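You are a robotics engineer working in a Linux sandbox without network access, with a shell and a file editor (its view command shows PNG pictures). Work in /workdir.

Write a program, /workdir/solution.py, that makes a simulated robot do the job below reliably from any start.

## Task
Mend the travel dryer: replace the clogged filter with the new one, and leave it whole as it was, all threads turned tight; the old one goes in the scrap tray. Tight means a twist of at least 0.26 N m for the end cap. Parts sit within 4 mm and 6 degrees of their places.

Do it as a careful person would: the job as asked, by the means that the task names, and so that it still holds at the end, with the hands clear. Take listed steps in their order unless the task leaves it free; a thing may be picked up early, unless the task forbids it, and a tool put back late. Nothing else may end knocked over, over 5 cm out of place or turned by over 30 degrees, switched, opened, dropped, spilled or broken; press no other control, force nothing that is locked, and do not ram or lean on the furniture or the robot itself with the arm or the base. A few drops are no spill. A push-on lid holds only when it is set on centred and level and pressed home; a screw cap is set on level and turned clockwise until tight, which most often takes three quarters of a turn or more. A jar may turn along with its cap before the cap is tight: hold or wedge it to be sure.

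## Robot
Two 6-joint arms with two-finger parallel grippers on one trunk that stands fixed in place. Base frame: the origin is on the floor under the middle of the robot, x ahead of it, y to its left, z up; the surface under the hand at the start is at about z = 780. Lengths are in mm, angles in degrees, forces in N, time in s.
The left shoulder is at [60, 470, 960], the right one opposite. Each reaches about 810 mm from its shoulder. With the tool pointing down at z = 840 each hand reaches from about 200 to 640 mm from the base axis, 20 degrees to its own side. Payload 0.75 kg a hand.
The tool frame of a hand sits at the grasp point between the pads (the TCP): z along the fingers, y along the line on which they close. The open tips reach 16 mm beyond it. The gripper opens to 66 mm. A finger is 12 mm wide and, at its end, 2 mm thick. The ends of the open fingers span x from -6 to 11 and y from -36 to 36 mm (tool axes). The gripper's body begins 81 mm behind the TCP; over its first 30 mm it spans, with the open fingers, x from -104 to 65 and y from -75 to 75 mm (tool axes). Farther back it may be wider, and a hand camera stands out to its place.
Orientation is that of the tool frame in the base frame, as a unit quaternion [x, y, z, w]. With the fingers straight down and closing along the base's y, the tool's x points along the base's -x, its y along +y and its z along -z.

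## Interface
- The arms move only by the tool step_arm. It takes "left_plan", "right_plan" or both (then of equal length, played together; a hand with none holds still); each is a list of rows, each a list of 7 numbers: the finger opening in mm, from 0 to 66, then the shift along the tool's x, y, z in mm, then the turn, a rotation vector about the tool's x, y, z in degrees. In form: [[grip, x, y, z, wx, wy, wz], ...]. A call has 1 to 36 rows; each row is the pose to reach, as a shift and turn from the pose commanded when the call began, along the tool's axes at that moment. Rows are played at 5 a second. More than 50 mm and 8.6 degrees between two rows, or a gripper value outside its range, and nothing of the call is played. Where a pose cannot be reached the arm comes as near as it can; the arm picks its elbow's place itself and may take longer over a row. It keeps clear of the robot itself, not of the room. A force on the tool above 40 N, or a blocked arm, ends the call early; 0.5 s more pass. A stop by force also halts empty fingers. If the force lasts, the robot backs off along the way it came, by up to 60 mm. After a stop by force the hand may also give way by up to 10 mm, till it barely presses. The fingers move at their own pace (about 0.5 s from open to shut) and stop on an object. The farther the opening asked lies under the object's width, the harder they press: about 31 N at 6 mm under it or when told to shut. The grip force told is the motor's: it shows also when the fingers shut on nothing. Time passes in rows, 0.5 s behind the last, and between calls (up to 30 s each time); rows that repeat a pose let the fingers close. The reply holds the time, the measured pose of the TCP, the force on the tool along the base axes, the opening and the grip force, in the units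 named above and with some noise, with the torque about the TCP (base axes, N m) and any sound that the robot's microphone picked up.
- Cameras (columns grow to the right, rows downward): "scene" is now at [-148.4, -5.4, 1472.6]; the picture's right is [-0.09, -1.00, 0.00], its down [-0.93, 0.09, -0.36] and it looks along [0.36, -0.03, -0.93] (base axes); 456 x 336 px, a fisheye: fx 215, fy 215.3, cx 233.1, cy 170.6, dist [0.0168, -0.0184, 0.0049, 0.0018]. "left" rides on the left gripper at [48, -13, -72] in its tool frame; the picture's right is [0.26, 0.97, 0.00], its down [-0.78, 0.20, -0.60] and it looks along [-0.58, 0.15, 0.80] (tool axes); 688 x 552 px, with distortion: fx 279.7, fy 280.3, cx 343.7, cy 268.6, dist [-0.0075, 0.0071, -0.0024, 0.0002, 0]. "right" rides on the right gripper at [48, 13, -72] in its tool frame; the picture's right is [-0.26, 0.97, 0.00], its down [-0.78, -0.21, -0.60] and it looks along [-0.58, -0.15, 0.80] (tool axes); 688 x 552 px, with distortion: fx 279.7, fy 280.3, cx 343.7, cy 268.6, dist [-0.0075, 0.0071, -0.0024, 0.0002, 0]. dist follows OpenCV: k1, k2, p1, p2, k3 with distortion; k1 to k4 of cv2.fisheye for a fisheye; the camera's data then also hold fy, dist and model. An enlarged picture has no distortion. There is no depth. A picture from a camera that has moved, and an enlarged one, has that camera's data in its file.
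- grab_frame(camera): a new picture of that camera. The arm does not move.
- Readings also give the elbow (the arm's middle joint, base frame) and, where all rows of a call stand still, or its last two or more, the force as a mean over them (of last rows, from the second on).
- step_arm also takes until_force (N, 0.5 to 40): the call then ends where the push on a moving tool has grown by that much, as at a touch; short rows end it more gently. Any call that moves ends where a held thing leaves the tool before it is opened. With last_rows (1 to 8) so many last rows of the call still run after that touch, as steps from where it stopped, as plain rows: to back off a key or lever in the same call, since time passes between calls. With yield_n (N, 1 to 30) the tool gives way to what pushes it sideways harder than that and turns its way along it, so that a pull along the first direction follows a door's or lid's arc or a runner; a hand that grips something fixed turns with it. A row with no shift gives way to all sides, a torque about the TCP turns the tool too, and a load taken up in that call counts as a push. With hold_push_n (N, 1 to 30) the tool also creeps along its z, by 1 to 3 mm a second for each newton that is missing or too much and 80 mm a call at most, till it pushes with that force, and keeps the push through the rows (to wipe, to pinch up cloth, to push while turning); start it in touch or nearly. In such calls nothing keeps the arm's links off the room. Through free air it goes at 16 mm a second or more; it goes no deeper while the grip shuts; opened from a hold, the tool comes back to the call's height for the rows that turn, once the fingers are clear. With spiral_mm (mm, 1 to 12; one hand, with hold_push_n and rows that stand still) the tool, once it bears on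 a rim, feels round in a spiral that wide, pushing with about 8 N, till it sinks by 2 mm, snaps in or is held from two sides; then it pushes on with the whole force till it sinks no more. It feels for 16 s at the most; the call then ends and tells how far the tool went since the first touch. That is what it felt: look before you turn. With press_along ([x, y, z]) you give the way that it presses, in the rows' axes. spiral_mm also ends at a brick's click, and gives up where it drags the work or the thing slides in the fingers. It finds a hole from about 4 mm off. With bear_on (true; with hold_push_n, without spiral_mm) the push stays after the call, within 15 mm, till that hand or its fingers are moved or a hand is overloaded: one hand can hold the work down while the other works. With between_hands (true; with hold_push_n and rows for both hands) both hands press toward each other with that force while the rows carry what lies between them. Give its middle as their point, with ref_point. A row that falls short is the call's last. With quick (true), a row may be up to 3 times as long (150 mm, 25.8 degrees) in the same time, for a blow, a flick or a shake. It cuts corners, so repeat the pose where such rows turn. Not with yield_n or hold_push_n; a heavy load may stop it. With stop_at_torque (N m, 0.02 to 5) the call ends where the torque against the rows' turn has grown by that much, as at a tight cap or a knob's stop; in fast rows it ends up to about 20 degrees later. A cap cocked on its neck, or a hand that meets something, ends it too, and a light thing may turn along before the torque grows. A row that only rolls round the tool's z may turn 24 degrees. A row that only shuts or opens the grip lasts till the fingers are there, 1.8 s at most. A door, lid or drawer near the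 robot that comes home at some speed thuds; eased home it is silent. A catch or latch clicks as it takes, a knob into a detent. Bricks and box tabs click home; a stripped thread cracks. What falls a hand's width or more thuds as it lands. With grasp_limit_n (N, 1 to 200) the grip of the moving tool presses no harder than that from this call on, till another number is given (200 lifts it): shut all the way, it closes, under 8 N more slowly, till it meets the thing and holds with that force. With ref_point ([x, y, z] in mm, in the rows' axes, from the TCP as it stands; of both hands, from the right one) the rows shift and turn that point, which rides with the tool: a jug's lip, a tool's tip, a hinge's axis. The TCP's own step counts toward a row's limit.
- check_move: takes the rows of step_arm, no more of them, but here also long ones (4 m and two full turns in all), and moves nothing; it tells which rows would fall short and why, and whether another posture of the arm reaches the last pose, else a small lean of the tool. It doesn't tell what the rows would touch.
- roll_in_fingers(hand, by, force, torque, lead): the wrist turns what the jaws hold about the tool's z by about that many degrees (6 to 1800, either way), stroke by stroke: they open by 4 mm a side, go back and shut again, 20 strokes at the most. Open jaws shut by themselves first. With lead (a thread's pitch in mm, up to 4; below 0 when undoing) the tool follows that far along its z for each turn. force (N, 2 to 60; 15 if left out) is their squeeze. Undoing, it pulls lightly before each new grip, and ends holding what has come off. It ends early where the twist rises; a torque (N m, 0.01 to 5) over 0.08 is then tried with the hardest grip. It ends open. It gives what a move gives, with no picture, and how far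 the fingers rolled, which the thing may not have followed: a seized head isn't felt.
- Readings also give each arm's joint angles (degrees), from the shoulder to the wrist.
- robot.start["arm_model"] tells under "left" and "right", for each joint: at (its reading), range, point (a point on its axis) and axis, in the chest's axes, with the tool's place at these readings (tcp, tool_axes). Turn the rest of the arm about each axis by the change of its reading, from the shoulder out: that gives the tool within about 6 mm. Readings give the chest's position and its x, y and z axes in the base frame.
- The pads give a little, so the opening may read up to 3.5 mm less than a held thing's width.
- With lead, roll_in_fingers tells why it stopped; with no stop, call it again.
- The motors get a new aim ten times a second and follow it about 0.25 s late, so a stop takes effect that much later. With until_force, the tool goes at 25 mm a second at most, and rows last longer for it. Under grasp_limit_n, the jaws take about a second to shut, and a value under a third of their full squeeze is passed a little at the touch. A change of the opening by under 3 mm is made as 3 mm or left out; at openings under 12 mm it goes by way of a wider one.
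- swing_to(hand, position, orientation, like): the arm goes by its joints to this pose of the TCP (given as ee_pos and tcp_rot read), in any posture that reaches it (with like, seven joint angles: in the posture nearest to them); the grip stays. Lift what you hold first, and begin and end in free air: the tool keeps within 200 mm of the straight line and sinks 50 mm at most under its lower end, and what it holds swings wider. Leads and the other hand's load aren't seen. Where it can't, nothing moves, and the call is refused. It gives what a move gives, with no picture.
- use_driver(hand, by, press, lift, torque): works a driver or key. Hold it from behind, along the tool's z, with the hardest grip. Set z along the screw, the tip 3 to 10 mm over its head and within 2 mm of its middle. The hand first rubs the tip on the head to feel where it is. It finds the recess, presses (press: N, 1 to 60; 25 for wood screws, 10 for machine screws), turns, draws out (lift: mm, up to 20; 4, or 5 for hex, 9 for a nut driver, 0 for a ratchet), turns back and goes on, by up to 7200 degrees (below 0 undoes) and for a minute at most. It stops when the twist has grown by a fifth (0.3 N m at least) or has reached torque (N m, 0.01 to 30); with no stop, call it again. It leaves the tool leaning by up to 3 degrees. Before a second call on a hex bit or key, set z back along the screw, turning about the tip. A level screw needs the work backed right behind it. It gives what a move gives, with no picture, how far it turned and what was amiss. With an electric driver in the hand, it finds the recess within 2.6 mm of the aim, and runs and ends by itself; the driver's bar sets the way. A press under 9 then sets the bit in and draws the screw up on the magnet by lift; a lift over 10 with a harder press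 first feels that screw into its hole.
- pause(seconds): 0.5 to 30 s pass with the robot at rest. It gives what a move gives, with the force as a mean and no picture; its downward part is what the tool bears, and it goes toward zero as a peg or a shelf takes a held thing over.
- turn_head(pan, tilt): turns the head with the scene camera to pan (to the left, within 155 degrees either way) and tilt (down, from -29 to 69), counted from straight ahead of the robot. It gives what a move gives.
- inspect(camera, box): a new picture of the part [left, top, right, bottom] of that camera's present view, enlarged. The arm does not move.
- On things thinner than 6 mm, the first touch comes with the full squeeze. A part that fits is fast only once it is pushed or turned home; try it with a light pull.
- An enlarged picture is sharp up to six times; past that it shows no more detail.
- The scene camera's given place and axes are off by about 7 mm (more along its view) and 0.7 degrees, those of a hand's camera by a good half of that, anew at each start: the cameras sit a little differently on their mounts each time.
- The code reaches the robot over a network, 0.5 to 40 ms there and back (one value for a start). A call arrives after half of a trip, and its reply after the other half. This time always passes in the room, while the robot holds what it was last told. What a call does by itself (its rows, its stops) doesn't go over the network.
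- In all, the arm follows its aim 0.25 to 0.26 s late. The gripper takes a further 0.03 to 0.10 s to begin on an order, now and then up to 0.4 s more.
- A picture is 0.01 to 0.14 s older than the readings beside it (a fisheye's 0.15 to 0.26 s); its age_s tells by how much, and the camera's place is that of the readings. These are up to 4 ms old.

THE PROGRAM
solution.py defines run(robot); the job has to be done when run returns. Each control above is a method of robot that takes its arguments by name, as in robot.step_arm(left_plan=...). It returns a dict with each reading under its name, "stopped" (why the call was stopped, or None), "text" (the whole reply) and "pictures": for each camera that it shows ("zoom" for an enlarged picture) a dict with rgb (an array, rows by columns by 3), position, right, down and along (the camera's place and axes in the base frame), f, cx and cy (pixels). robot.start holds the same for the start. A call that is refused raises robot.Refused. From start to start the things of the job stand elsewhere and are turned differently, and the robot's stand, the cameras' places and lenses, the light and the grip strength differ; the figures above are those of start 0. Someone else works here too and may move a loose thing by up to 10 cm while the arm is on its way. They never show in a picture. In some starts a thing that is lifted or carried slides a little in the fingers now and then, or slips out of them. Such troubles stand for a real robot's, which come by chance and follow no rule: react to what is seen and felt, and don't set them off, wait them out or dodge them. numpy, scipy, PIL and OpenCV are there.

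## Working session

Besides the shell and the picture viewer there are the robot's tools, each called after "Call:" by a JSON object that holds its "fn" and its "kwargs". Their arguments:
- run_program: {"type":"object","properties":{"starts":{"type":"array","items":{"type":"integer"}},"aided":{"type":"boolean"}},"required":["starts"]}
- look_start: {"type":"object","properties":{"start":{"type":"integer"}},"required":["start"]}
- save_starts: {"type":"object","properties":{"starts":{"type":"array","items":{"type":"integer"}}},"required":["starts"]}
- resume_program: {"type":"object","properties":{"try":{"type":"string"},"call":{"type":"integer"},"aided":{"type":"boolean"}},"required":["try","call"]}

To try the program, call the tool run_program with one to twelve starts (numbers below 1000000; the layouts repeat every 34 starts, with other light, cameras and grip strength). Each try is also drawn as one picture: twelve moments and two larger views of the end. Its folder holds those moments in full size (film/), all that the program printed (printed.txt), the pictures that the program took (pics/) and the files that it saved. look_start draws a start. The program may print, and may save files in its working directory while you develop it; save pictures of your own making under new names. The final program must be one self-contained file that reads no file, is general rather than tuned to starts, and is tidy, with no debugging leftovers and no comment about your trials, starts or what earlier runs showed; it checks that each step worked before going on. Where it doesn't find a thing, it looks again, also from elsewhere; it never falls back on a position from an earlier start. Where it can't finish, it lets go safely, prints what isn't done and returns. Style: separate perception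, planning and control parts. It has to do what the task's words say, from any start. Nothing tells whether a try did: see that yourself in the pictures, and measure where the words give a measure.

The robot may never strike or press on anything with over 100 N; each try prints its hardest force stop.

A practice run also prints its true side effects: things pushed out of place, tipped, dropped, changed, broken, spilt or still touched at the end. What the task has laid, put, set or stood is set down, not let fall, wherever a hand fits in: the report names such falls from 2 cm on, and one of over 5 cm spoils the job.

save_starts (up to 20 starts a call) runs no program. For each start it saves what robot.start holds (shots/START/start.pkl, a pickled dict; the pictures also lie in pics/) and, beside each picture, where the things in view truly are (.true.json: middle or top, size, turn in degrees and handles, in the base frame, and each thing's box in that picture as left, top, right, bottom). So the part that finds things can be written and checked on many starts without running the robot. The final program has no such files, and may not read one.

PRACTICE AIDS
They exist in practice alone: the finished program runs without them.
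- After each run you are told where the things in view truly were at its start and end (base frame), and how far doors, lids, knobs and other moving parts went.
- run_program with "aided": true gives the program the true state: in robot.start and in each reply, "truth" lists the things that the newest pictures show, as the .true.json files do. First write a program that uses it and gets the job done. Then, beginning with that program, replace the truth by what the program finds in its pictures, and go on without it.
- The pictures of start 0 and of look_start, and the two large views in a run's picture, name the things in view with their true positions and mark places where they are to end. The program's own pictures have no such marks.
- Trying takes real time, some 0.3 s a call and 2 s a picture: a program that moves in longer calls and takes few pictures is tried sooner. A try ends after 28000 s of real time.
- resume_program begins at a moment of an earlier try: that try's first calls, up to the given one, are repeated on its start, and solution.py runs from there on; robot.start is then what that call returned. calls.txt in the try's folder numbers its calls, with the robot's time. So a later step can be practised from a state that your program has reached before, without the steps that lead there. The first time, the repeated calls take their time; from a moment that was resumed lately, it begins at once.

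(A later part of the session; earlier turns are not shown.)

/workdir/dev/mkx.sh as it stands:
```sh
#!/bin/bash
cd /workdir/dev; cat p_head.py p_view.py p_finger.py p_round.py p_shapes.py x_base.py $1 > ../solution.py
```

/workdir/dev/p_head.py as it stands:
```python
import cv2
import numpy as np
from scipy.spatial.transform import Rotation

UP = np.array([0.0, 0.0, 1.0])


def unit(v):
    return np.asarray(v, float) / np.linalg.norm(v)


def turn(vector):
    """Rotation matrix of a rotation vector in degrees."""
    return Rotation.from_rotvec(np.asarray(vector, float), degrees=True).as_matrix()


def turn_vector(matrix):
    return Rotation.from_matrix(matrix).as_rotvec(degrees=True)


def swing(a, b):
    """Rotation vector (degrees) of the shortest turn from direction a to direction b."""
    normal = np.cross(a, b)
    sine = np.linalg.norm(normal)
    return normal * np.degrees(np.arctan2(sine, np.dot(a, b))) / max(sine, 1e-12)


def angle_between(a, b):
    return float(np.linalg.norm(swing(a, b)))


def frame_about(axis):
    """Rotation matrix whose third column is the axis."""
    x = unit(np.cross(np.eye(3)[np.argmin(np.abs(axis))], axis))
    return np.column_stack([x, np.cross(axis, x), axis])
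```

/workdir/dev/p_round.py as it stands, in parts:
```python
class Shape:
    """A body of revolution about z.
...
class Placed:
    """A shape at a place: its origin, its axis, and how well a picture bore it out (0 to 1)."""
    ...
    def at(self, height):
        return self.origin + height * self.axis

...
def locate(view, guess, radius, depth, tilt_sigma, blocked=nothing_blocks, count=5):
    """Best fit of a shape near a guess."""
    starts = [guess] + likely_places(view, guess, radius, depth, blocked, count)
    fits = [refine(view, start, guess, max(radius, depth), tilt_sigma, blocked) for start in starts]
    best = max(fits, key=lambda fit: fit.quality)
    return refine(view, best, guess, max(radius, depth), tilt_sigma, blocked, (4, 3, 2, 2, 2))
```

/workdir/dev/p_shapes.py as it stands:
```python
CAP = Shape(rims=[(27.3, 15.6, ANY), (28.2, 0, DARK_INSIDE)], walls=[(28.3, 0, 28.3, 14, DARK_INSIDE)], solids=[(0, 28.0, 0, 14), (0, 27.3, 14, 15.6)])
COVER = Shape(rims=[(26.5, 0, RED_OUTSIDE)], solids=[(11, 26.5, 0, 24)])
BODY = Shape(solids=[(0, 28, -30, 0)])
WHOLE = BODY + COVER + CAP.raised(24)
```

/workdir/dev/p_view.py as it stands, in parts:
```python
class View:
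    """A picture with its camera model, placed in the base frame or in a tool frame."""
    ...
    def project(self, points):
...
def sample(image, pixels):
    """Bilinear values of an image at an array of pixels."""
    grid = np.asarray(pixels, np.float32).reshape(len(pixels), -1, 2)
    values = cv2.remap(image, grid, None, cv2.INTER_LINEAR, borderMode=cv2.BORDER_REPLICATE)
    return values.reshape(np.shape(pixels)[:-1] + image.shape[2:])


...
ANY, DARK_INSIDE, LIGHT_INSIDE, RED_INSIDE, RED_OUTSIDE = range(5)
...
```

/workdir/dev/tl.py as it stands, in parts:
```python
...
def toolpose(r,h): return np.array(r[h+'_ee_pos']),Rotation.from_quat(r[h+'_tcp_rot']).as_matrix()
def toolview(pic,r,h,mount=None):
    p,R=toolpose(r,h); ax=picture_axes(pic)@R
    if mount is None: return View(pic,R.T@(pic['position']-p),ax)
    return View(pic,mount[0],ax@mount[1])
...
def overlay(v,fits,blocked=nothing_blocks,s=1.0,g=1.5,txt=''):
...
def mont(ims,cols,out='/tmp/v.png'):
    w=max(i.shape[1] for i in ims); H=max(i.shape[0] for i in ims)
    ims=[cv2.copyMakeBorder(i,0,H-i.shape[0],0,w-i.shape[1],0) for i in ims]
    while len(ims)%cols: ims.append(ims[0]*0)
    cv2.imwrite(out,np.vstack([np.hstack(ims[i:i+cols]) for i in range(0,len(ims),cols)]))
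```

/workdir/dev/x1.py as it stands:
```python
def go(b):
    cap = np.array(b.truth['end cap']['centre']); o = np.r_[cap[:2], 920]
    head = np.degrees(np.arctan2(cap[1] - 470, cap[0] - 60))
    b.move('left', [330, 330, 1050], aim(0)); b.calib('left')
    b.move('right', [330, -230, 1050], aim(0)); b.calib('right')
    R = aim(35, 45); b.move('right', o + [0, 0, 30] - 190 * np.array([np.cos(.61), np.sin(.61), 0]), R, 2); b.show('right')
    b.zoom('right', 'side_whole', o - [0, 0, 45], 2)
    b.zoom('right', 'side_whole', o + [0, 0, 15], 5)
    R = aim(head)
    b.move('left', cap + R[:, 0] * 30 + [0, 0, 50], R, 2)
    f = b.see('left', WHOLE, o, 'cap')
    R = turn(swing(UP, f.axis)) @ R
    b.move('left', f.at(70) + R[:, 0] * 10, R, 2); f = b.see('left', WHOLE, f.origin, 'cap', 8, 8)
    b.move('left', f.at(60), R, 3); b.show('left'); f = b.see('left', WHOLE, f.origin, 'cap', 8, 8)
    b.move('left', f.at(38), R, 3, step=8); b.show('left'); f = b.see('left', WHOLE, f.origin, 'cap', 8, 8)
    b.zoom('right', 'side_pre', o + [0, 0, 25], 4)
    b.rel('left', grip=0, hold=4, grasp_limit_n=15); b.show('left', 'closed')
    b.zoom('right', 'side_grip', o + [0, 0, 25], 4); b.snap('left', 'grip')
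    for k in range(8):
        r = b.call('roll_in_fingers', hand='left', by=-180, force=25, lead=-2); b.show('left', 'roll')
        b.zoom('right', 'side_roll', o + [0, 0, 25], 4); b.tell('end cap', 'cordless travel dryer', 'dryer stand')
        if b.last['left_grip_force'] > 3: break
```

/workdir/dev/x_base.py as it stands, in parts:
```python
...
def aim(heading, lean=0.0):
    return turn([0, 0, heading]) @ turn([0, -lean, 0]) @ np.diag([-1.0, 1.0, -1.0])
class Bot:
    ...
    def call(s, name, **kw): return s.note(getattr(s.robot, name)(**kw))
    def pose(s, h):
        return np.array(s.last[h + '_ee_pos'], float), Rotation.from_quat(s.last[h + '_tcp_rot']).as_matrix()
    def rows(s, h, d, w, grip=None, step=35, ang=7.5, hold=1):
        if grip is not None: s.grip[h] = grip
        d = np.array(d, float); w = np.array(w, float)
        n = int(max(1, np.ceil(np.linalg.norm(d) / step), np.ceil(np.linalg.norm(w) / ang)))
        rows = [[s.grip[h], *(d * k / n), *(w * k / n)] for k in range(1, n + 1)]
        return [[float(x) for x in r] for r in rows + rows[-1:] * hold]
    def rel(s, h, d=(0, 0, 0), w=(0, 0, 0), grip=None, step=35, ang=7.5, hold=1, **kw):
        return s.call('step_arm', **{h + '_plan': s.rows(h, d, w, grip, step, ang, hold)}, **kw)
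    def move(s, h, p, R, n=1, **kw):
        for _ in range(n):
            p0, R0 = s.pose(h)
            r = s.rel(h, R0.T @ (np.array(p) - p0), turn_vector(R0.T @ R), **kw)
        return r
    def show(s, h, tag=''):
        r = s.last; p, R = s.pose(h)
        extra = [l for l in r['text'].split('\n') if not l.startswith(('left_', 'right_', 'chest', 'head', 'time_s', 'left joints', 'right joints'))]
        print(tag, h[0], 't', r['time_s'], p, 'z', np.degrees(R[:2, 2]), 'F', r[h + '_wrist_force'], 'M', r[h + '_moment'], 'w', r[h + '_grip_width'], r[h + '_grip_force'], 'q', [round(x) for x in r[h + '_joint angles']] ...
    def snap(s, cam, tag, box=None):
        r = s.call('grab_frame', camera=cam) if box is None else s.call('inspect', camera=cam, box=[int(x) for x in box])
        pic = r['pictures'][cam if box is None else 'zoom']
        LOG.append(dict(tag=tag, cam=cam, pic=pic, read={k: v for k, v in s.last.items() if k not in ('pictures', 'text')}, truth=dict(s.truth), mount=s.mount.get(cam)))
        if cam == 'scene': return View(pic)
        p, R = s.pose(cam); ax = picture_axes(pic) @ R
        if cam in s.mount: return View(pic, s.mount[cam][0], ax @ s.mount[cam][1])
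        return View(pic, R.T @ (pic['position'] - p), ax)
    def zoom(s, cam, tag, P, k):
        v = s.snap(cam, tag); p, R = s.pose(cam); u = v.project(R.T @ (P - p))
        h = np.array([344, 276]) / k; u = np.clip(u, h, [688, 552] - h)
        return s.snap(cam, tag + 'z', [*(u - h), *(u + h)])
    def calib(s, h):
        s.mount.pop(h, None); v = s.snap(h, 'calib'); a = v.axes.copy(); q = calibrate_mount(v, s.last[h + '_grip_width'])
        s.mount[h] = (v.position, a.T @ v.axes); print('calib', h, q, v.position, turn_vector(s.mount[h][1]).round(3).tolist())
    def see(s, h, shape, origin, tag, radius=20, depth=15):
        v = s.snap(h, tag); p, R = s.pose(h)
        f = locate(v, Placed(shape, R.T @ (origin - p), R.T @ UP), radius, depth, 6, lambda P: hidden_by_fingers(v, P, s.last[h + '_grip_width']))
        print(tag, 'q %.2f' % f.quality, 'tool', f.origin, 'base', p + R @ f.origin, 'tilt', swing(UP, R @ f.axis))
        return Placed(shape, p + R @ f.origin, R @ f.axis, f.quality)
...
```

```bash
cd /workdir; head -31 runs/009_start2/printed.txt | cut -c1-150
```

```text
calib left 0.9482758620689655 [ 53.4  -9.8 -71.9] [-0.019, -0.044, 0.157]
calib right 1.0 [ 51.1  10.7 -71.2] [-0.199, 0.127, -0.176]
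cap q 0.69 tool [-24.8   8.8  86.3] base [320.3  80.4 916.5] tilt [ 0.6 -0.2  0. ]
  settle 4.3/1.9/0.5 1.0/-0.2/0.2
cap q 0.63 tool [ 0.8 -1.2 63.8] base [319.8  79.9 917.9] tilt [ 0.4  0.  -0. ]
  settle 3.4/-4.1/0.8 1.6/-0.8/0.2 1.6/2.6/0.6 1.6/2.7/0.6 1.3/2.6/0.5 0.2/1.8/0.3 0.6/1.2/0.1 0.6/1.1/0.1 0.8/0.9/0.1 1.6/0.3/0.5 0.5/-0.0/0.1 0.4/-0
cap q 0.61 tool [ 1.4 -1.  39.8] base [318.8  80.9 919.2] tilt [ 1.9  1.5 -0. ]
closed l t 22.7 [320.3  80.2 959.2] z [0.2 0.7] F [1.9, -3.3, 0.1] M [0.16, -0.16, -0.02] w 55.4 32.5 q [56, 24, 0, 76, 0, 80, -1] 
cw l t 23.9 [320.8  80.5 959.2] z [0.  0.5] F [0.9, -1.5, -0.2] M [0.12, -0.07, 0.14] w 55.4 33.0 q [56, 24, 0, 76, 0, 80, -2] 
       0.9 [(-84.0, [316.0, 74.0, 952.0]), (-84.0, [323.0, 14.0, 872.0]), (-83.0, [321.0, 34.0, 838.0])]
cw l t 25.0 [320.9  81.  959.2] z [0.1 0.6] F [0.7, 0.1, -0.7] M [-0.17, 0.07, 0.2] w 55.2 32.4 q [56, 24, 0, 76, 0, 80, -3] 
       2.1 [(-84.0, [317.0, 74.0, 952.0]), (-84.0, [323.0, 14.0, 872.0]), (-83.0, [321.0, 34.0, 838.0])]
cw l t 26.2 [320.7  81.4 959.1] z [0.2 0.6] F [2.7, -2.7, 1.5] M [0.1, 0.21, 0.31] w 55.0 31.9 q [56, 24, 0, 77, 0, 80, -5] 
       3.7 [(-85.0, [317.0, 74.0, 952.0]), (-84.0, [323.0, 14.0, 872.0]), (-83.0, [321.0, 34.0, 838.0])]
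cw l t 27.4 [320.6  81.4 959.1] z [0.  0.5] F [1.6, -0.9, 0.7] M [-0.03, 0.23, 0.37] w 54.8 30.3 q [56, 24, 0, 77, 0, 80, -6] 
       5.1 [(-85.0, [317.0, 74.0, 952.0]), (-84.0, [323.0, 14.0, 872.0]), (-83.0, [321.0, 34.0, 838.0])]
cw l t 28.5 [321.   81.7 959.1] z [0.1 0.4] F [1.8, -1.5, -0.1] M [0.07, 0.2, 0.36] w 54.8 30.7 q [56, 24, 0, 77, 0, 80, -8] 
       6.9 [(-86.0, [318.0, 74.0, 952.0]), (-84.0, [323.0, 14.0, 872.0]), (-83.0, [321.0, 34.0, 838.0])]
cw l t 29.7 [321.8  82.4 959.3] z [0.1 0.6] F [-0.3, -0.2, -0.3] M [-0.13, 0.06, 0.39] w 54.4 30.3 q [56, 24, 0, 77, 0, 80, -10] 
       9.0 [(-86.0, [318.0, 73.0, 952.0]), (-84.0, [323.0, 14.0, 872.0]), (-83.0, [321.0, 34.0, 838.0])]
cw l t 30.9 [322.1  82.5 959.3] z [0.1 0.6] F [2.7, -2.6, -0.1] M [-0.01, 0.32, 0.45] w 54.4 29.8 q [56, 23, 0, 77, 0, 80, -12] 
       10.4 [(-87.0, [319.0, 73.0, 952.0]), (-84.0, [323.0, 14.0, 872.0]), (-83.0, [321.0, 34.0, 838.0])]
cw l t 32.0 [322.6  83.  959.2] z [0.2 0.4] F [2.2, -1.9, -0.6] M [0.05, 0.34, 0.53] w 54.4 30.4 q [56, 23, 0, 77, 0, 80, -13] 
       11.8 [(-88.0, [319.0, 73.0, 953.0]), (-84.0, [323.0, 13.0, 872.0]), (-83.0, [321.0, 34.0, 838.0])]
cw l t 33.2 [322.7  83.3 959.2] z [0.1 0.6] F [0.8, -0.5, 0.4] M [-0.22, 0.25, 0.55] w 54.4 30.2 q [56, 23, 0, 77, 0, 80, -14] 
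       13.2 [(-88.0, [319.0, 73.0, 953.0]), (-85.0, [323.0, 13.0, 872.0]), (-83.0, [321.0, 34.0, 838.0])]
cw l t 34.4 [323.2  83.3 959.2] z [0.2 0.6] F [3.0, -3.4, -1.6] M [0.02, 0.34, 0.61] w 54.4 29.6 q [56, 23, 0, 77, 0, 80, -16] 
       14.7 [(-89.0, [320.0, 73.0, 953.0]), (-85.0, [323.0, 13.0, 872.0]), (-83.0, [321.0, 34.0, 838.0])]
ccw l t 35.6 [323.2  83.3 959.2] z [0.2 0.4] F [1.6, -2.0, -0.3] M [0.12, 0.12, 0.26] w 54.4 29.9 q [56, 23, 0, 77, 0, 80, -16] 
       14.8 [(-89.0, [320.0, 73.0, 953.0]), (-85.0, [323.0, 13.0, 872.0]), (-83.0, [321.0, 34.0, 838.0])]
ccw l t 36.7 [322.8  82.9 959.3] z [0.  0.4] F [0.1, 0.1, 0.0] M [0.07, -0.13, -0.05] w 54.4 30.4 q [56, 23, 0, 77, 0, 80, -15] 
```

```bash
cd /workdir
cat >> dev/x_base.py <<'E'
def descend(b, h, p, R, stride=3.0, tol=0.7, nmax=25, **kw):
    H = []
    for k in range(nmax):
        p0, R0 = b.pose(h); e = p - p0; H.append('%.1f,%.1f,%.1f' % tuple(R0.T @ -e))
        if e[2] > -tol: break
        e[2] = max(e[2], -stride)
        b.rel(h, R0.T @ e, 0.5 * turn_vector(R0.T @ R), **kw)
    print('  descend', *H)
def roll(b, h, a, dz=0.0, **kw):
    n = int(np.ceil(abs(a) / 20)); rows = [[b.grip[h], 0, 0, dz * k / n, 0, 0, a * k / n] for k in range(1, n + 1)]
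    return b.call('step_arm', **{h + '_plan': rows + rows[-1:]}, **kw)
E
cat > dev/x4.py <<'E'
def go(b):
    h = 'left'
    b.move('left', [330, 330, 1050], aim(0)); b.calib('left')
    b.move('right', [330, -230, 1050], aim(0)); b.calib('right')
    cap = np.array(b.truth['end cap']['centre']); o = np.r_[cap[:2], 920]
    R = aim(35, 45); b.move('right', o + [0, 0, 30] - 190 * np.array([np.cos(.61), np.sin(.61), 0]), R, 2)
    head = np.degrees(np.arctan2(cap[1] - 470, cap[0] - 60))
    R = aim(head)
    b.move(h, cap + R[:, 0] * 30 + [0, 0, 50], R, 2)
    f = b.see(h, WHOLE, o, 'cap'); ax = f.axis
    R = turn(swing(UP, f.axis)) @ R
    b.move(h, f.at(80), R, 2); descend(b, h, f.at(60), R); f = b.see(h, WHOLE, f.origin, 'cap', 8, 8)
    descend(b, h, f.at(38), R); f = b.see(h, WHOLE, f.origin, 'cap', 8, 8)
    names = ('end cap', 'mesh cover', 'cordless travel dryer', 'dryer stand')
    def tr(): print('      ', [(b.truth[n]['yaw'], b.truth[n]['tilt'], b.truth[n]['centre']) for n in names])
    roll(b, h, 150); b.show(h, 'wound')
    for k in range(4):
        b.rel(h, grip=0, hold=3, grasp_limit_n=25); b.show(h, 'closed')
        roll(b, h, -300, -1.67); b.show(h, 'stroke'); b.zoom('right', 'side_roll', o + [0, 0, 25], 4); tr()
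        if k == 3: break
        b.rel(h, grip=66, hold=2); b.snap(h, 'open'); tr(); roll(b, h, 300); b.show(h, 'back')
    roll(b, h, 150); b.show(h, 'mid'); b.snap(h, 'held'); tr()
E
dev/mkx.sh x4.py
```

```text
(no output)
```

Call:
{"fn": "run_program", "kwargs": {"starts": [2], "aided": true}}

```text
start 2: the program ran to its end; ended at 71 s after 57 calls; force stops 0; side effects: td cap is still touched; picture: runs/010_start2/film.png
truly, at the start (base frame, mm): dryer stand middle [321.0, 34.0, 838.0], turned -83.0 degrees; cordless travel dryer middle [323.0, 14.0, 872.0], turned -83.0 degrees; new filter middle [316.0, 223.0, 799.0], turned -76.0 degrees; mesh cover middle [316.0, 73.0, 932.0], turned -83.0 degrees; end cap middle [316.0, 73.0, 952.0], turned -83.0 degrees; scrap tray top [319.0, -218.0, 784.0], turned -89.0 degrees; scrap tray middle [319.0, -218.0, 793.0], turned -89.0 degrees; filter board middle [316.0, 223.0, 784.0], turned -76.0 degrees
truly, at the end (base frame, mm): dryer stand middle [321.0, 34.0, 838.0], turned -83.0 degrees; cordless travel dryer middle [323.0, 14.0, 873.0], turned -82.0 degrees; new filter middle [316.0, 223.0, 799.0], turned -76.0 degrees; mesh cover middle [315.0, 74.0, 932.0], turned -82.0 degrees; end cap middle [314.0, 75.0, 959.0], turned -117.0 degrees; filter board middle [316.0, 223.0, 784.0], turned -76.0 degrees; scrap tray middle [319.0, -218.0, 793.0], turned -89.0 degrees; dryer leaflet middle [669.0, 24.0, 913.0], turned -105.0 degrees; hairbrush middle [574.0, 340.0, 796.0], turned 1.0 degrees
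 24, 0, 76, -1, 80, 149] 
       [(-144.0, 1, [314.0, 73.0, 954.0]), (-82.0, 1, [314.0, 73.0, 932.0]), (-82.0, 1, [323.0, 13.0, 872.0]), (-83.0, 0, [321.0, 34.0, 838.0])]
       [(-144.0, 0, [316.0, 73.0, 953.0]), (-83.0, 0, [316.0, 73.0, 932.0]), (-83.0, 0, [323.0, 13.0, 872.0]), (-83.0, 0, [321.0, 34.0, 838.0])]
back l t 40.8 [319.2  80.3 955.2] z [0.1 1.4] F [-0.6, 1.2, 1.1] M [0.07, 0.05, 0.01] w 65.7 0.0 q [57, 24, 0, 76, -1, 80, -150] 
closed l t 42.4 [319.1  80.1 955.3] z [0.1 1.4] F [-1.3, 0.8, 0.9] M [0.11, 0.04, 0.02] w 55.8 23.2 q [57, 24, 0, 76, -1, 80, -150] 
stroke l t 46.1 [319.2  79.8 956.5] z [0.1 1.5] F [-2.6, 3.7, -2.3] M [-0.14, -0.08, -0.06] w 55.8 22.2 q [57, 24, 0, 76, -1, 81, 150] 
       [(155.0, 1, [314.0, 73.0, 955.0]), (-82.0, 1, [314.0, 72.0, 932.0]), (-82.0, 1, [324.0, 13.0, 872.0]), (-83.0, 0, [321.0, 34.0, 838.0])]
       [(155.0, 0, [316.0, 73.0, 955.0]), (-83.0, 0, [317.0, 73.0, 932.0]), (-83.0, 0, [324.0, 13.0, 872.0]), (-83.0, 0, [321.0, 34.0, 838.0])]
back l t 52.1 [319.3  79.4 956.5] z [0.1 1.3] F [0.1, -1.3, 1.3] M [0.01, 0.04, 0.08] w 65.8 0.1 q [57, 24, 0, 76, -1, 81, -150] 
closed l t 53.8 [319.1  79.3 956.4] z [0.1 1.3] F [0.6, -1.2, 1.2] M [0.02, 0.03, 0.01] w 55.8 22.7 q [57, 24, 0, 76, -1, 81, -150] 
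stroke l t 57.6 [319.2  80.2 957.9] z [0.1 1.5] F [-3.2, 4.6, -0.4] M [-0.14, -0.01, -0.06] w 55.8 22.7 q [57, 24, 0, 76, -1, 81, 150] 
       [(94.0, 1, [314.0, 73.0, 957.0]), (-82.0, 1, [315.0, 72.0, 932.0]), (-82.0, 1, [324.0, 13.0, 872.0]), (-83.0, 0, [321.0, 34.0, 838.0])]
       [(93.0, 0, [316.0, 73.0, 957.0]), (-83.0, 0, [317.0, 73.0, 932.0]), (-83.0, 0, [324.0, 13.0, 872.0]), (-83.0, 0, [321.0, 34.0, 838.0])]
back l t 63.6 [319.9  79.5 958.2] z [0.4 1.2] F [1.8, -1.8, 0.1] M [0.14, 0.07, 0.02] w 65.8 0.1 q [57, 24, 0, 76, -1, 81, -150] 
closed l t 65.3 [319.5  79.5 957.7] z [0.4 1.2] F [1.8, -1.5, 2.4] M [0.08, 0.04, 0.0] w 55.8 23.0 q [57, 24, 0, 76, -1, 81, -150] 
stroke l t 69.0 [319.3  79.7 959.2] z [0.3 1.3] F [-0.7, 3.1, -0.4] M [-0.07, -0.02, 0.04] w 55.8 23.0 q [57, 24, 0, 76, -1, 81, 150] 
       [(33.0, 1, [314.0, 73.0, 958.0]), (-82.0, 1, [316.0, 72.0, 932.0]), (-82.0, 1, [324.0, 13.0, 872.0]), (-83.0, 0, [321.0, 34.0, 838.0])]
mid l t 71.4 [319.6  78.9 959.5] z [0.3 1.1] F [1.1, -2.9, -0.1] M [0.06, 0.06, 0.0] w 55.8 21.9 q [57, 24, 0, 76, -1, 81, 0] 
       [(-117.0, 1, [314.0, 75.0, 959.0]), (-82.0, 1, [315.0, 74.0, 932.0]), (-82.0, 1, [323.0, 14.0, 873.0]), (-83.0, 0, [321.0, 34.0, 838.0])]
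```

```bash
cd /workdir; head -10 runs/010_start2/printed.txt | cut -c1-330; tail -6 runs/010_start2/calls.txt
```

```text
calib left 0.9482758620689655 [ 53.4  -9.8 -71.9] [-0.019, -0.044, 0.157]
calib right 1.0 [ 51.1  10.7 -71.2] [-0.128, 0.169, -0.252]
cap q 0.68 tool [-26.3   7.1  86.1] base [320.3  80.3 916.2] tilt [ 0.9 -0.4  0. ]
  descend -0.4,1.3,-19.8 0.1,0.4,-17.5 -0.4,-0.5,-16.2 0.6,-0.4,-11.5 0.1,-0.6,-10.6 -0.6,-0.7,-7.0 0.6,-0.6,-2.8 0.0,-0.7,-1.2 0.4,0.1,-1.2 0.6,0.4,-0.2
cap q 0.61 tool [-0.9 -1.2 58.8] base [319.7  79.6 917.6] tilt [-0.3  1.6  0. ]
  descend 0.9,-0.3,-20.8 0.1,0.9,-19.4 -0.1,1.2,-16.9 0.2,1.1,-14.0 -0.3,0.9,-10.2 -0.1,0.1,-7.4 -0.4,0.2,-4.5 0.1,0.3,-0.4
cap q 0.61 tool [ 1.6 -1.6 36.9] base [319.   81.1 919.1] tilt [ 1.8  1.6 -0. ]
wound l t 29.8 [320.   79.9 954.1] z [0.5 1.3] F [0.6, -0.9, 1.0] M [0.11, 0.06, 0.01] w 66.0 0.1 q [57, 24, 0, 77, -1, 80, -149] 
closed l t 31.5 [319.5  79.5 954.1] z [0.4 1.2] F [0.4, -0.3, 3.2] M [0.18, 0.05, 0.02] w 55.8 22.7 q [57, 24, 0, 77, -1, 80, -150] 
stroke l t 35.2 [318.9  79.7 955.2] z [0.1 1.3] F [1.1, -1.9, 5.7] M [0.12, 0.21, -0.03] w 55.6 22.3 q [57, 24, 0, 76, -1, 80, 149] 
52 65.3 s step_arm
53 69.0 s step_arm
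54 69.1 s grab_frame
55 69.1 s inspect
56 71.4 s step_arm
57 71.5 s grab_frame
```

```bash
cd /workdir; cat > dev/x5.py <<'E'
def go(b):
    h = 'left'
    b.mount = {'left': (np.array([53.4, -9.8, -71.9]), turn([0, -.04, .14])), 'right': (np.array([51.1, 10.7, -71.2]), turn([-.15, .17, -.25]))}
    o = np.array([316, 73, 920.]); O = np.array([319.7, 79.8, 917.6])
    names = ('end cap', 'mesh cover', 'cordless travel dryer', 'clogged filter')
    def tr(): print('      ', [(b.truth[n]['yaw'], b.truth[n]['tilt'], b.truth[n]['centre']) for n in names if n in b.truth])
    def side(tag, k=4): b.zoom('right', tag, o + [0, 0, 20], k); tr()
    def up(dz, step=3):
        p, R = b.pose(h); b.move(h, p + [0, 0, dz], R, step=step)
    for dz in (8, 8, 15):
        up(dz); b.show(h, 'lift'); b.snap(h, 'cap_held'); side('side_lift')
    R = turn([.6, -.3, 0]) @ aim(-57)
    p, _ = b.pose(h); b.move(h, p + [0, 0, 15], R); b.snap(h, 'cap_held'); b.zoom(h, 'cap_held', p, 2)
    def put(xy, z, R):
        b.move(h, [*xy, b.pose(h)[0][2]], R); b.move(h, [*xy, z + 30], R, 2); b.snap(h, 'held_low'); b.show(h, 'low')
        p, R0 = b.pose(h); b.rel(h, R0.T @ [0, 0, -45], step=4, until_force=4); b.show(h, 'touch'); b.snap(h, 'touch'); tr()
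        b.rel(h, grip=66, hold=2); b.show(h, 'open'); up(45, 15); b.snap(h, 'ontable'); b.zoom(h, 'ontable', np.r_[xy, 790], 2.5); tr()
        b.move(h, np.r_[xy, 850] + R[:, 0] * 60, R, 2); b.zoom(h, 'ontable', np.r_[xy, 790], 2.5)
        b.move(h, [*xy, 1020], R)
    def views(tag):
        for back, z, lean in ((70, 985, 0), (30, 1000, 0), (0, 985, 0), (60, 960, 30)):
            RR = turn([.6, -.3, 0]) @ aim(-57, lean)
            b.move(h, np.r_[O[:2], z] + R[:, 0] * back, RR, 2); b.zoom(h, tag, O + [0, 0, 5], 2)
        side('side_' + tag, 2); side('side_' + tag, 5)
        b.move(h, O + [0, 0, 80], R, 2)
    def take(z):
        descend(b, h, O + [0, 0, z], R); b.snap(h, 'pre'); b.rel(h, grip=0, hold=3, grasp_limit_n=12); b.show(h, 'closed'); b.snap(h, 'gripped'); side('side_grip')
        for dz in (15, 15, 20):
            up(dz); b.show(h, 'lift'); b.snap(h, 'held'); side('side_lift')
        b.zoom(h, 'held', b.pose(h)[0], 2)
    put([330, 340], 792, aim(-25))
    views('cover'); take(21)
    put([330, 430], 799, aim(-10))
    views('filter'); take(19)
    put([240, 380], 797, aim(-25))
    views('bare')
E
dev/mkx.sh x5.py
```

```text
(no output)
```

Call:
{"fn": "resume_program", "kwargs": {"try": "010_start2", "call": 53, "aided": true}}

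```text
start 2: the program ran to its end; ended at 218 s after 211 calls; force stops 0; side effects: none; picture: runs/011_start2/film.png
truly, at the start (base frame, mm): dryer stand middle [321.0, 34.0, 838.0], turned -83.0 degrees; cordless travel dryer middle [323.0, 14.0, 872.0], turned -83.0 degrees; new filter middle [316.0, 223.0, 799.0], turned -76.0 degrees; mesh cover middle [316.0, 73.0, 932.0], turned -83.0 degrees; end cap middle [316.0, 73.0, 952.0], turned -83.0 degrees; scrap tray top [319.0, -218.0, 784.0], turned -89.0 degrees; scrap tray middle [319.0, -218.0, 793.0], turned -89.0 degrees; filter board middle [316.0, 223.0, 784.0], turned -76.0 degrees
truly, at the end (base frame, mm): dryer stand middle [321.0, 34.0, 838.0], turned -83.0 degrees; cordless travel dryer middle [324.0, 13.0, 872.0], turned -83.0 degrees; new filter middle [316.0, 223.0, 799.0], turned -76.0 degrees; mesh cover middle [336.0, 428.0, 792.0], turned -36.0 degrees; end cap middle [325.0, 340.0, 788.0], turned -85.0 degrees; clogged filter middle [241.0, 374.0, 791.0], turned -49.0 degrees; filter board middle [316.0, 223.0, 784.0], turned -76.0 degrees; scrap tray middle [319.0, -218.0, 793.0], turned -89.0 degrees; dryer leaflet middle [669.0, 24.0, 913.0], turned -105.0 degrees; hairbrush middle [574.0, 340.0, 796.0], turned 1.0 degrees
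truly, parts that move: sideboard top drawer slides from 0 (shut) to 400 (open) mm: 0 at the start, 0 to 0 on the way, 0 at the end; sideboard middle drawer slides from 0 (shut) to 400 (open) mm: 0 at the start, 0 to 0 on the way, 0 at the end
.5,-0.2,-14.6 -0.0,-0.2,-11.8 1.4,-0.3,-7.9 0.5,-0.3,-5.8 -0.7,-0.4,-3.5 -0.8,-0.1,-0.1
closed l t 185.2 [320.   79.3 936.2] z [0.2 0.6] F [-0.2, 0.7, 4.0] M [-0.09, 0.11, 0.0] w 44.5 10.2 q [57, 25, 0, 79, -1, 77, 0] 
       [(-85.0, 0, [325.0, 340.0, 788.0]), (-36.0, 0, [336.0, 428.0, 792.0]), (-83.0, 0, [324.0, 13.0, 872.0]), (-81.0, 0, [316.0, 73.0, 931.0])]
lift l t 187.0 [318.7  81.4 941.3] z [-0.2  1.5] F [-0.9, 1.4, -2.7] M [-0.14, -0.12, 0.03] w 44.4 9.6 q [57, 25, 0, 78, -1, 79, 0] 
       [(-85.0, 0, [325.0, 340.0, 788.0]), (-36.0, 0, [336.0, 428.0, 792.0]), (-83.0, 1, [323.0, 14.0, 873.0]), (-81.0, 1, [314.0, 75.0, 936.0])]
lift l t 188.9 [319.   81.4 951.2] z [-0.7  1.9] F [0.8, -1.1, -2.4] M [-0.11, -0.1, 0.0] w 44.4 9.7 q [57, 25, 0, 76, -1, 81, 0] 
       [(-85.0, 0, [325.0, 340.0, 788.0]), (-36.0, 0, [336.0, 428.0, 792.0]), (-82.0, 1, [324.0, 14.0, 873.0]), (-81.0, 2, [314.0, 75.0, 945.0])]
lift l t 191.1 [318.8  81.8 970.7] z [-0.9  2.2] F [0.5, -0.8, -2.5] M [-0.1, -0.12, 0.0] w 44.4 9.5 q [56, 24, 0, 73, 0, 85, 0] 
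       [(-85.0, 0, [325.0, 340.0, 788.0]), (-36.0, 0, [336.0, 428.0, 792.0]), (-83.0, 0, [324.0, 13.0, 872.0]), (-81.0, 2, [314.0, 76.0, 965.0])]
low l t 196.5 [239.8 380.5 826.3] z [-0.4 -0. ] F [-0.1, 0.7, 1.8] M [0.06, 0.07, -0.02] w 44.4 9.1 q [26, -7, 0, 150, 0, 38, 1] 
touch l t 199.2 [239.8 377.4 796.9] z [-0.2 -0.1] F [0.5, 0.2, 3.5] M [0.11, 0.01, -0.02] w 44.4 10.2 q [27, 0, 0, 152, 0, 29, 1] stopped in row 10 (left hand): the force on the tool changed by as much as was asked; the commanded pose now lies on the row's line, as far along as the tool got stopped in row 10 (left hand): the force on the tool changed by as much as was asked; the commanded pose now lies on the row's line, as far along as the tool got
       [(-85.0, 0, [325.0, 340.0, 788.0]), (-36.0, 0, [336.0, 428.0, 792.0]), (-83.0, 0, [324.0, 13.0, 872.0]), (-49.0, 0, [241.0, 374.0, 791.0])]
open l t 200.6 [239.6 376.7 796.9] z [-0.2 -0.2] F [-0.7, -2.4, 1.4] M [0.09, -0.04, 0.01] w 65.8 0.1 q [27, 0, 0, 152, 1, 29, 1] 
       [(-85.0, 0, [325.0, 340.0, 788.0]), (-36.0, 0, [336.0, 428.0, 792.0]), (-83.0, 0, [324.0, 13.0, 872.0]), (-49.0, 0, [241.0, 374.0, 791.0])]
       [(-85.0, 0, [325.0, 340.0, 788.0]), (-36.0, 0, [336.0, 428.0, 792.0]), (-83.0, 0, [324.0, 13.0, 872.0]), (-49.0, 0, [241.0, 374.0, 791.0])]
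       [(-85.0, 0, [325.0, 340.0, 788.0]), (-36.0, 0, [336.0, 428.0, 792.0]), (-83.0, 0, [324.0, 13.0, 872.0]), (-49.0, 0, [241.0, 374.0, 791.0])]
```

```bash
cd /workdir; grep -E "^(touch|closed|low)" runs/011_start2/printed.txt | cut -c1-150; cat > dev/lg.py <<'E'
exec(open('/workdir/dev/tl.py').read())
# lg.py run scale cols idx...
L=pickle.load(open(f'/workdir/runs/{sys.argv[1]}/log.pkl','rb'))
if len(sys.argv)==2: print(*[f"{i}:{e['tag']}" for i,e in enumerate(L)])
else:
    ims=[overlay(View(L[int(i)]['pic']),[],s=float(sys.argv[2]),txt=f"{i} {L[int(i)]['tag']}") for i in sys.argv[4:]]
    mont(ims,int(sys.argv[3]))
E
python3 dev/lg.py 011_start2
```

```text
low l t 84.1 [330.6 340.5 821.7] z [ 0.3 -0.2] F [0.3, 0.5, 1.4] M [0.03, 0.03, 0.02] w 55.8 23.5 q [26, 8, 0, 131, 0, 41, 1] 
touch l t 86.5 [330.1 340.7 797. ] z [ 0.3 -0.2] F [1.8, -1.6, 2.3] M [0.02, -0.06, -0.04] w 55.8 22.5 q [26, 12, 0, 132, 0, 36, 0] stopped in row 9 (
closed l t 127.6 [320.2  80.7 937.6] z [0.2 0.7] F [0.1, 0.6, 4.0] M [-0.12, 0.14, -0.04] w 52.4 9.6 q [56, 24, 0, 79, -1, 77, 0] 
low l t 139.4 [329.7 429.2 828.3] z [ 0.1 -0. ] F [0.3, 0.2, 2.8] M [-0.02, 0.14, 0.01] w 52.4 9.7 q [9, 4, 0, 136, 0, 41, -1] 
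touch l t 142.1 [331.3 428.6 797. ] z [0.  0.1] F [-0.1, 0.0, 0.6] M [-0.06, -0.18, -0.02] w 52.4 9.7 q [9, 10, 0, 137, 0, 34, -1] stopped in row 11 (
closed l t 185.2 [320.   79.3 936.2] z [0.2 0.6] F [-0.2, 0.7, 4.0] M [-0.09, 0.11, 0.0] w 44.5 10.2 q [57, 25, 0, 79, -1, 77, 0] 
low l t 196.5 [239.8 380.5 826.3] z [-0.4 -0. ] F [-0.1, 0.7, 1.8] M [0.06, 0.07, -0.02] w 44.4 9.1 q [26, -7, 0, 150, 0, 38, 1] 
touch l t 199.2 [239.8 377.4 796.9] z [-0.2 -0.1] F [0.5, 0.2, 3.5] M [0.11, 0.01, -0.02] w 44.4 10.2 q [27, 0, 0, 152, 0, 29, 1] stopped in row 10 (l
0:cap_held 1:side_lift 2:side_liftz 3:cap_held 4:side_lift 5:side_liftz 6:cap_held 7:side_lift 8:side_liftz 9:cap_held 10:cap_held 11:cap_heldz 12:held_low 13:touch 14:ontable 15:ontable 16:ontablez 17:ontable 18:ontablez 19:cover 20:coverz 21:cover 22:coverz 23:cover 24:coverz 25:cover 26:coverz 27:side_cover 28:side_coverz 29:side_cover 30:side_coverz 31:pre 32:gripped 33:side_grip 34:side_gripz 35:held 36:side_lift 37:side_liftz 38:held 39:side_lift 40:side_liftz 41:held 42:side_lift 43:side_liftz 44:held 45:heldz 46:held_low 47:touch 48:ontable 49:ontable 50:ontablez 51:ontable 52:ontablez 53:filter 54:filterz 55:filter 56:filterz 57:filter 58:filterz 59:filter 60:filterz 61:side_filter 62:side_filterz 63:side_filter 64:side_filterz 65:pre 66:gripped 67:side_grip 68:side_gripz 69:held 70:side_lift 71:side_liftz 72:held 73:side_lift 74:side_liftz 75:held 76:side_lift 77:side_liftz 78:held 79:heldz 80:held_low 81:touch 82:ontable 83:ontable 84:ontablez 85:ontable 86:ontablez 87:bare 88:barez 89:bare 90:barez 91:bare 92:barez 93:bare 94:barez 95:side_bare 96:side_barez 97:side_bare 98:side_barez
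```

```bash
cd /workdir; python3 dev/lg.py 011_start2 0.55 4 8 30 64 98 22 56 90 92 11 45 79 38 18 52 86 72
```

```text
(no output)
```

View /tmp/v.png

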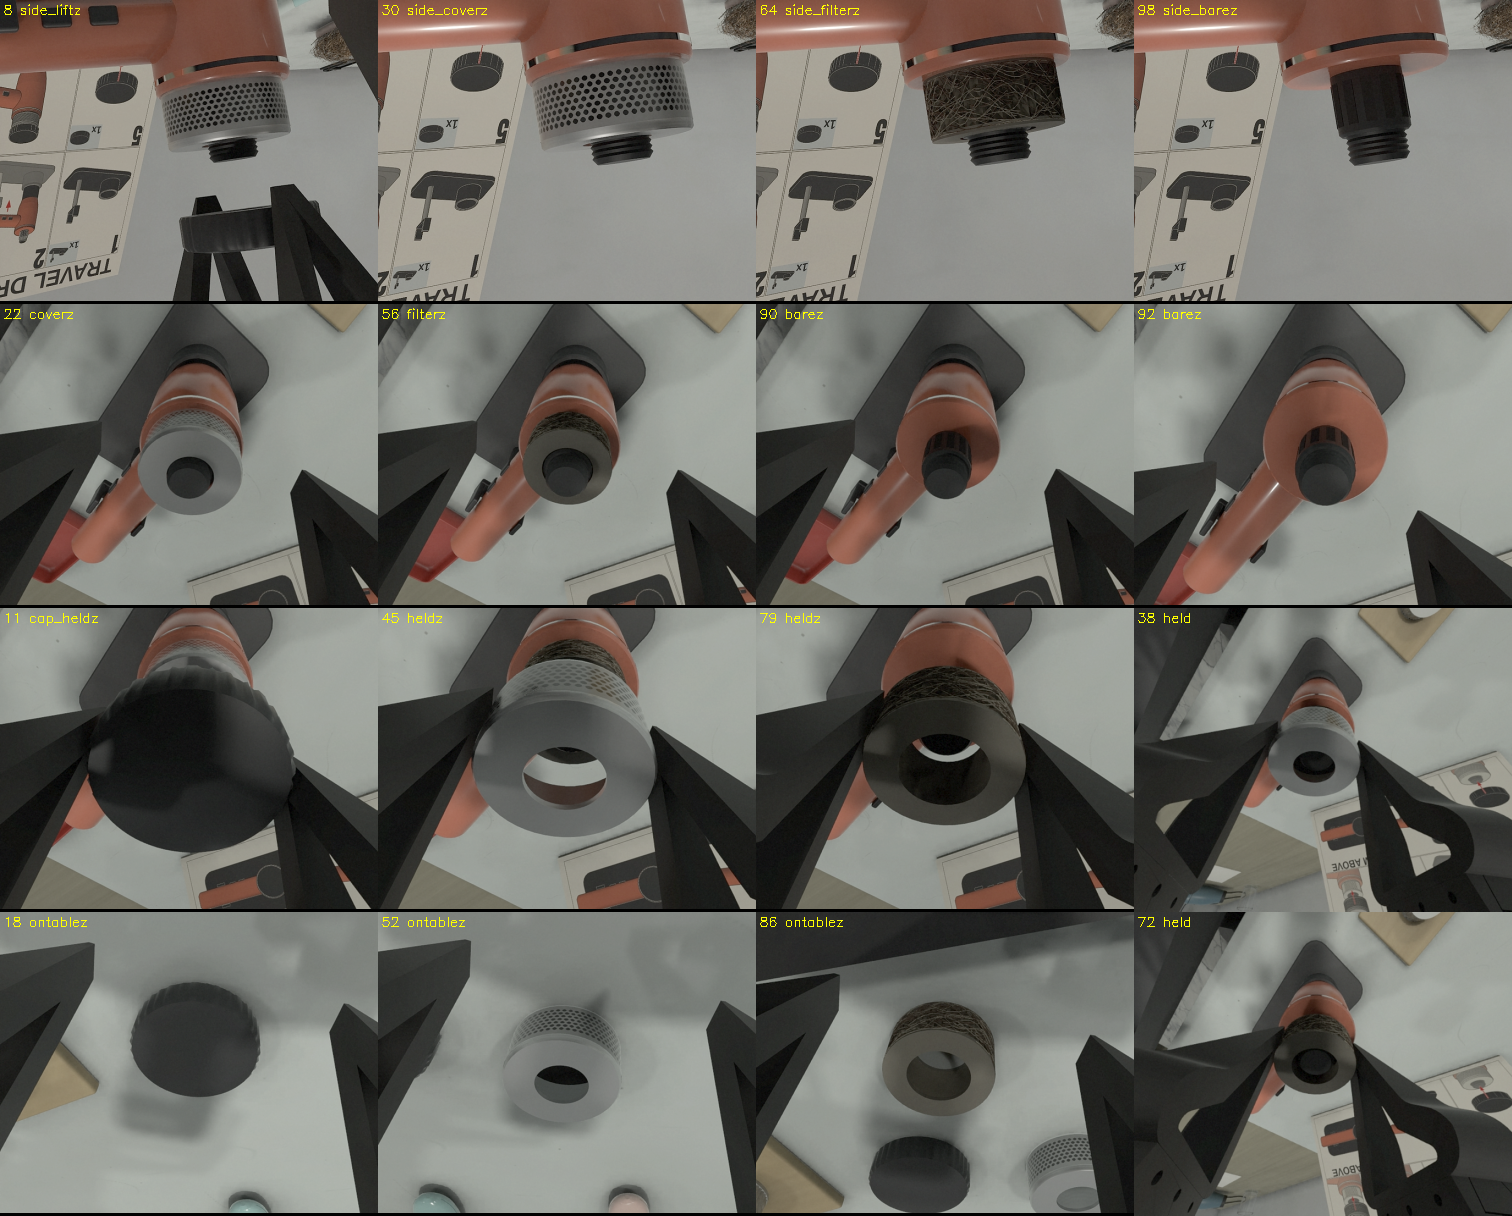

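```bash
cd /workdir
cat > dev/t3.py <<'E'
exec(open('/workdir/dev/tl.py').read())
L=pickle.load(open('runs/011_start2/log.pkl','rb'))
def V(e): return toolview(e['pic'],e['read'],e['cam'],e['mount'])
S=Shape(rims=[(26.5,0,RED_OUTSIDE),(26,24,ANY)],walls=[(26.5,1,26.5,23,ANY),(10,25,10,31,DARK_INSIDE),(29,-1,29,-12,RED_INSIDE)],solids=[(0,26,0,24),(0,28,-60,0)])
e=L[30];v=V(e);p,R=toolpose(e['read'],'right')
f=locate(v,Placed(S,R.T@([316,73,920]-p),R.T@UP),20,15,3);print(f.quality,f.origin,R@f.axis,np.linalg.norm(f.origin-v.position), (v.position-f.origin)@f.axis)
ims=[]
for i,(z0,z1,s) in ((96,(-145,40,4.6)),(98,(-22,42,13)),(30,(-22,42,13))):
    w=V(L[i]);side=unit(np.cross(f.axis,w.position-f.origin))
    zz,rr=np.meshgrid(np.arange(z1,z0,-1/s),np.arange(-38,38,1/s) if s<10 else np.arange(-33,12,1/s),indexing='ij')
    im=sample(w.rgb,w.project(f.origin+zz[...,None]*f.axis+rr[...,None]*side))
    im=np.ascontiguousarray((255*(im[...,::-1]/255)**(1/1.8)).astype(np.uint8))
    st=10 if s<10 else 5
    for z in range(-140,41,st):
        y=int((z1-z)*s);cv2.line(im,(0,y),(im.shape[1],y),(255,255,0),1) if z%(2*st)==0 else cv2.line(im,(0,y),(40,y),(255,255,0),1);cv2.putText(im,str(z),(0,y-2),0,.4,(0,0,0))
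    for r in range(-30,31,10):
        x=int((r-rr[0,0])*s);cv2.line(im,(x,0),(x,im.shape[0]),(255,255,0),1)
    ims.append(im)
H=max(i.shape[0] for i in ims);cv2.imwrite('/tmp/v.png',np.hstack([cv2.copyMakeBorder(i,0,H-i.shape[0],0,5,0) for i in ims]))
E
python3 dev/t3.py
```

```text
0.5045975506029865 [-104.4    19.73  147.04] [ 0.03 -0.03  1.  ] 268.1260717251527 41.2631225797245
```

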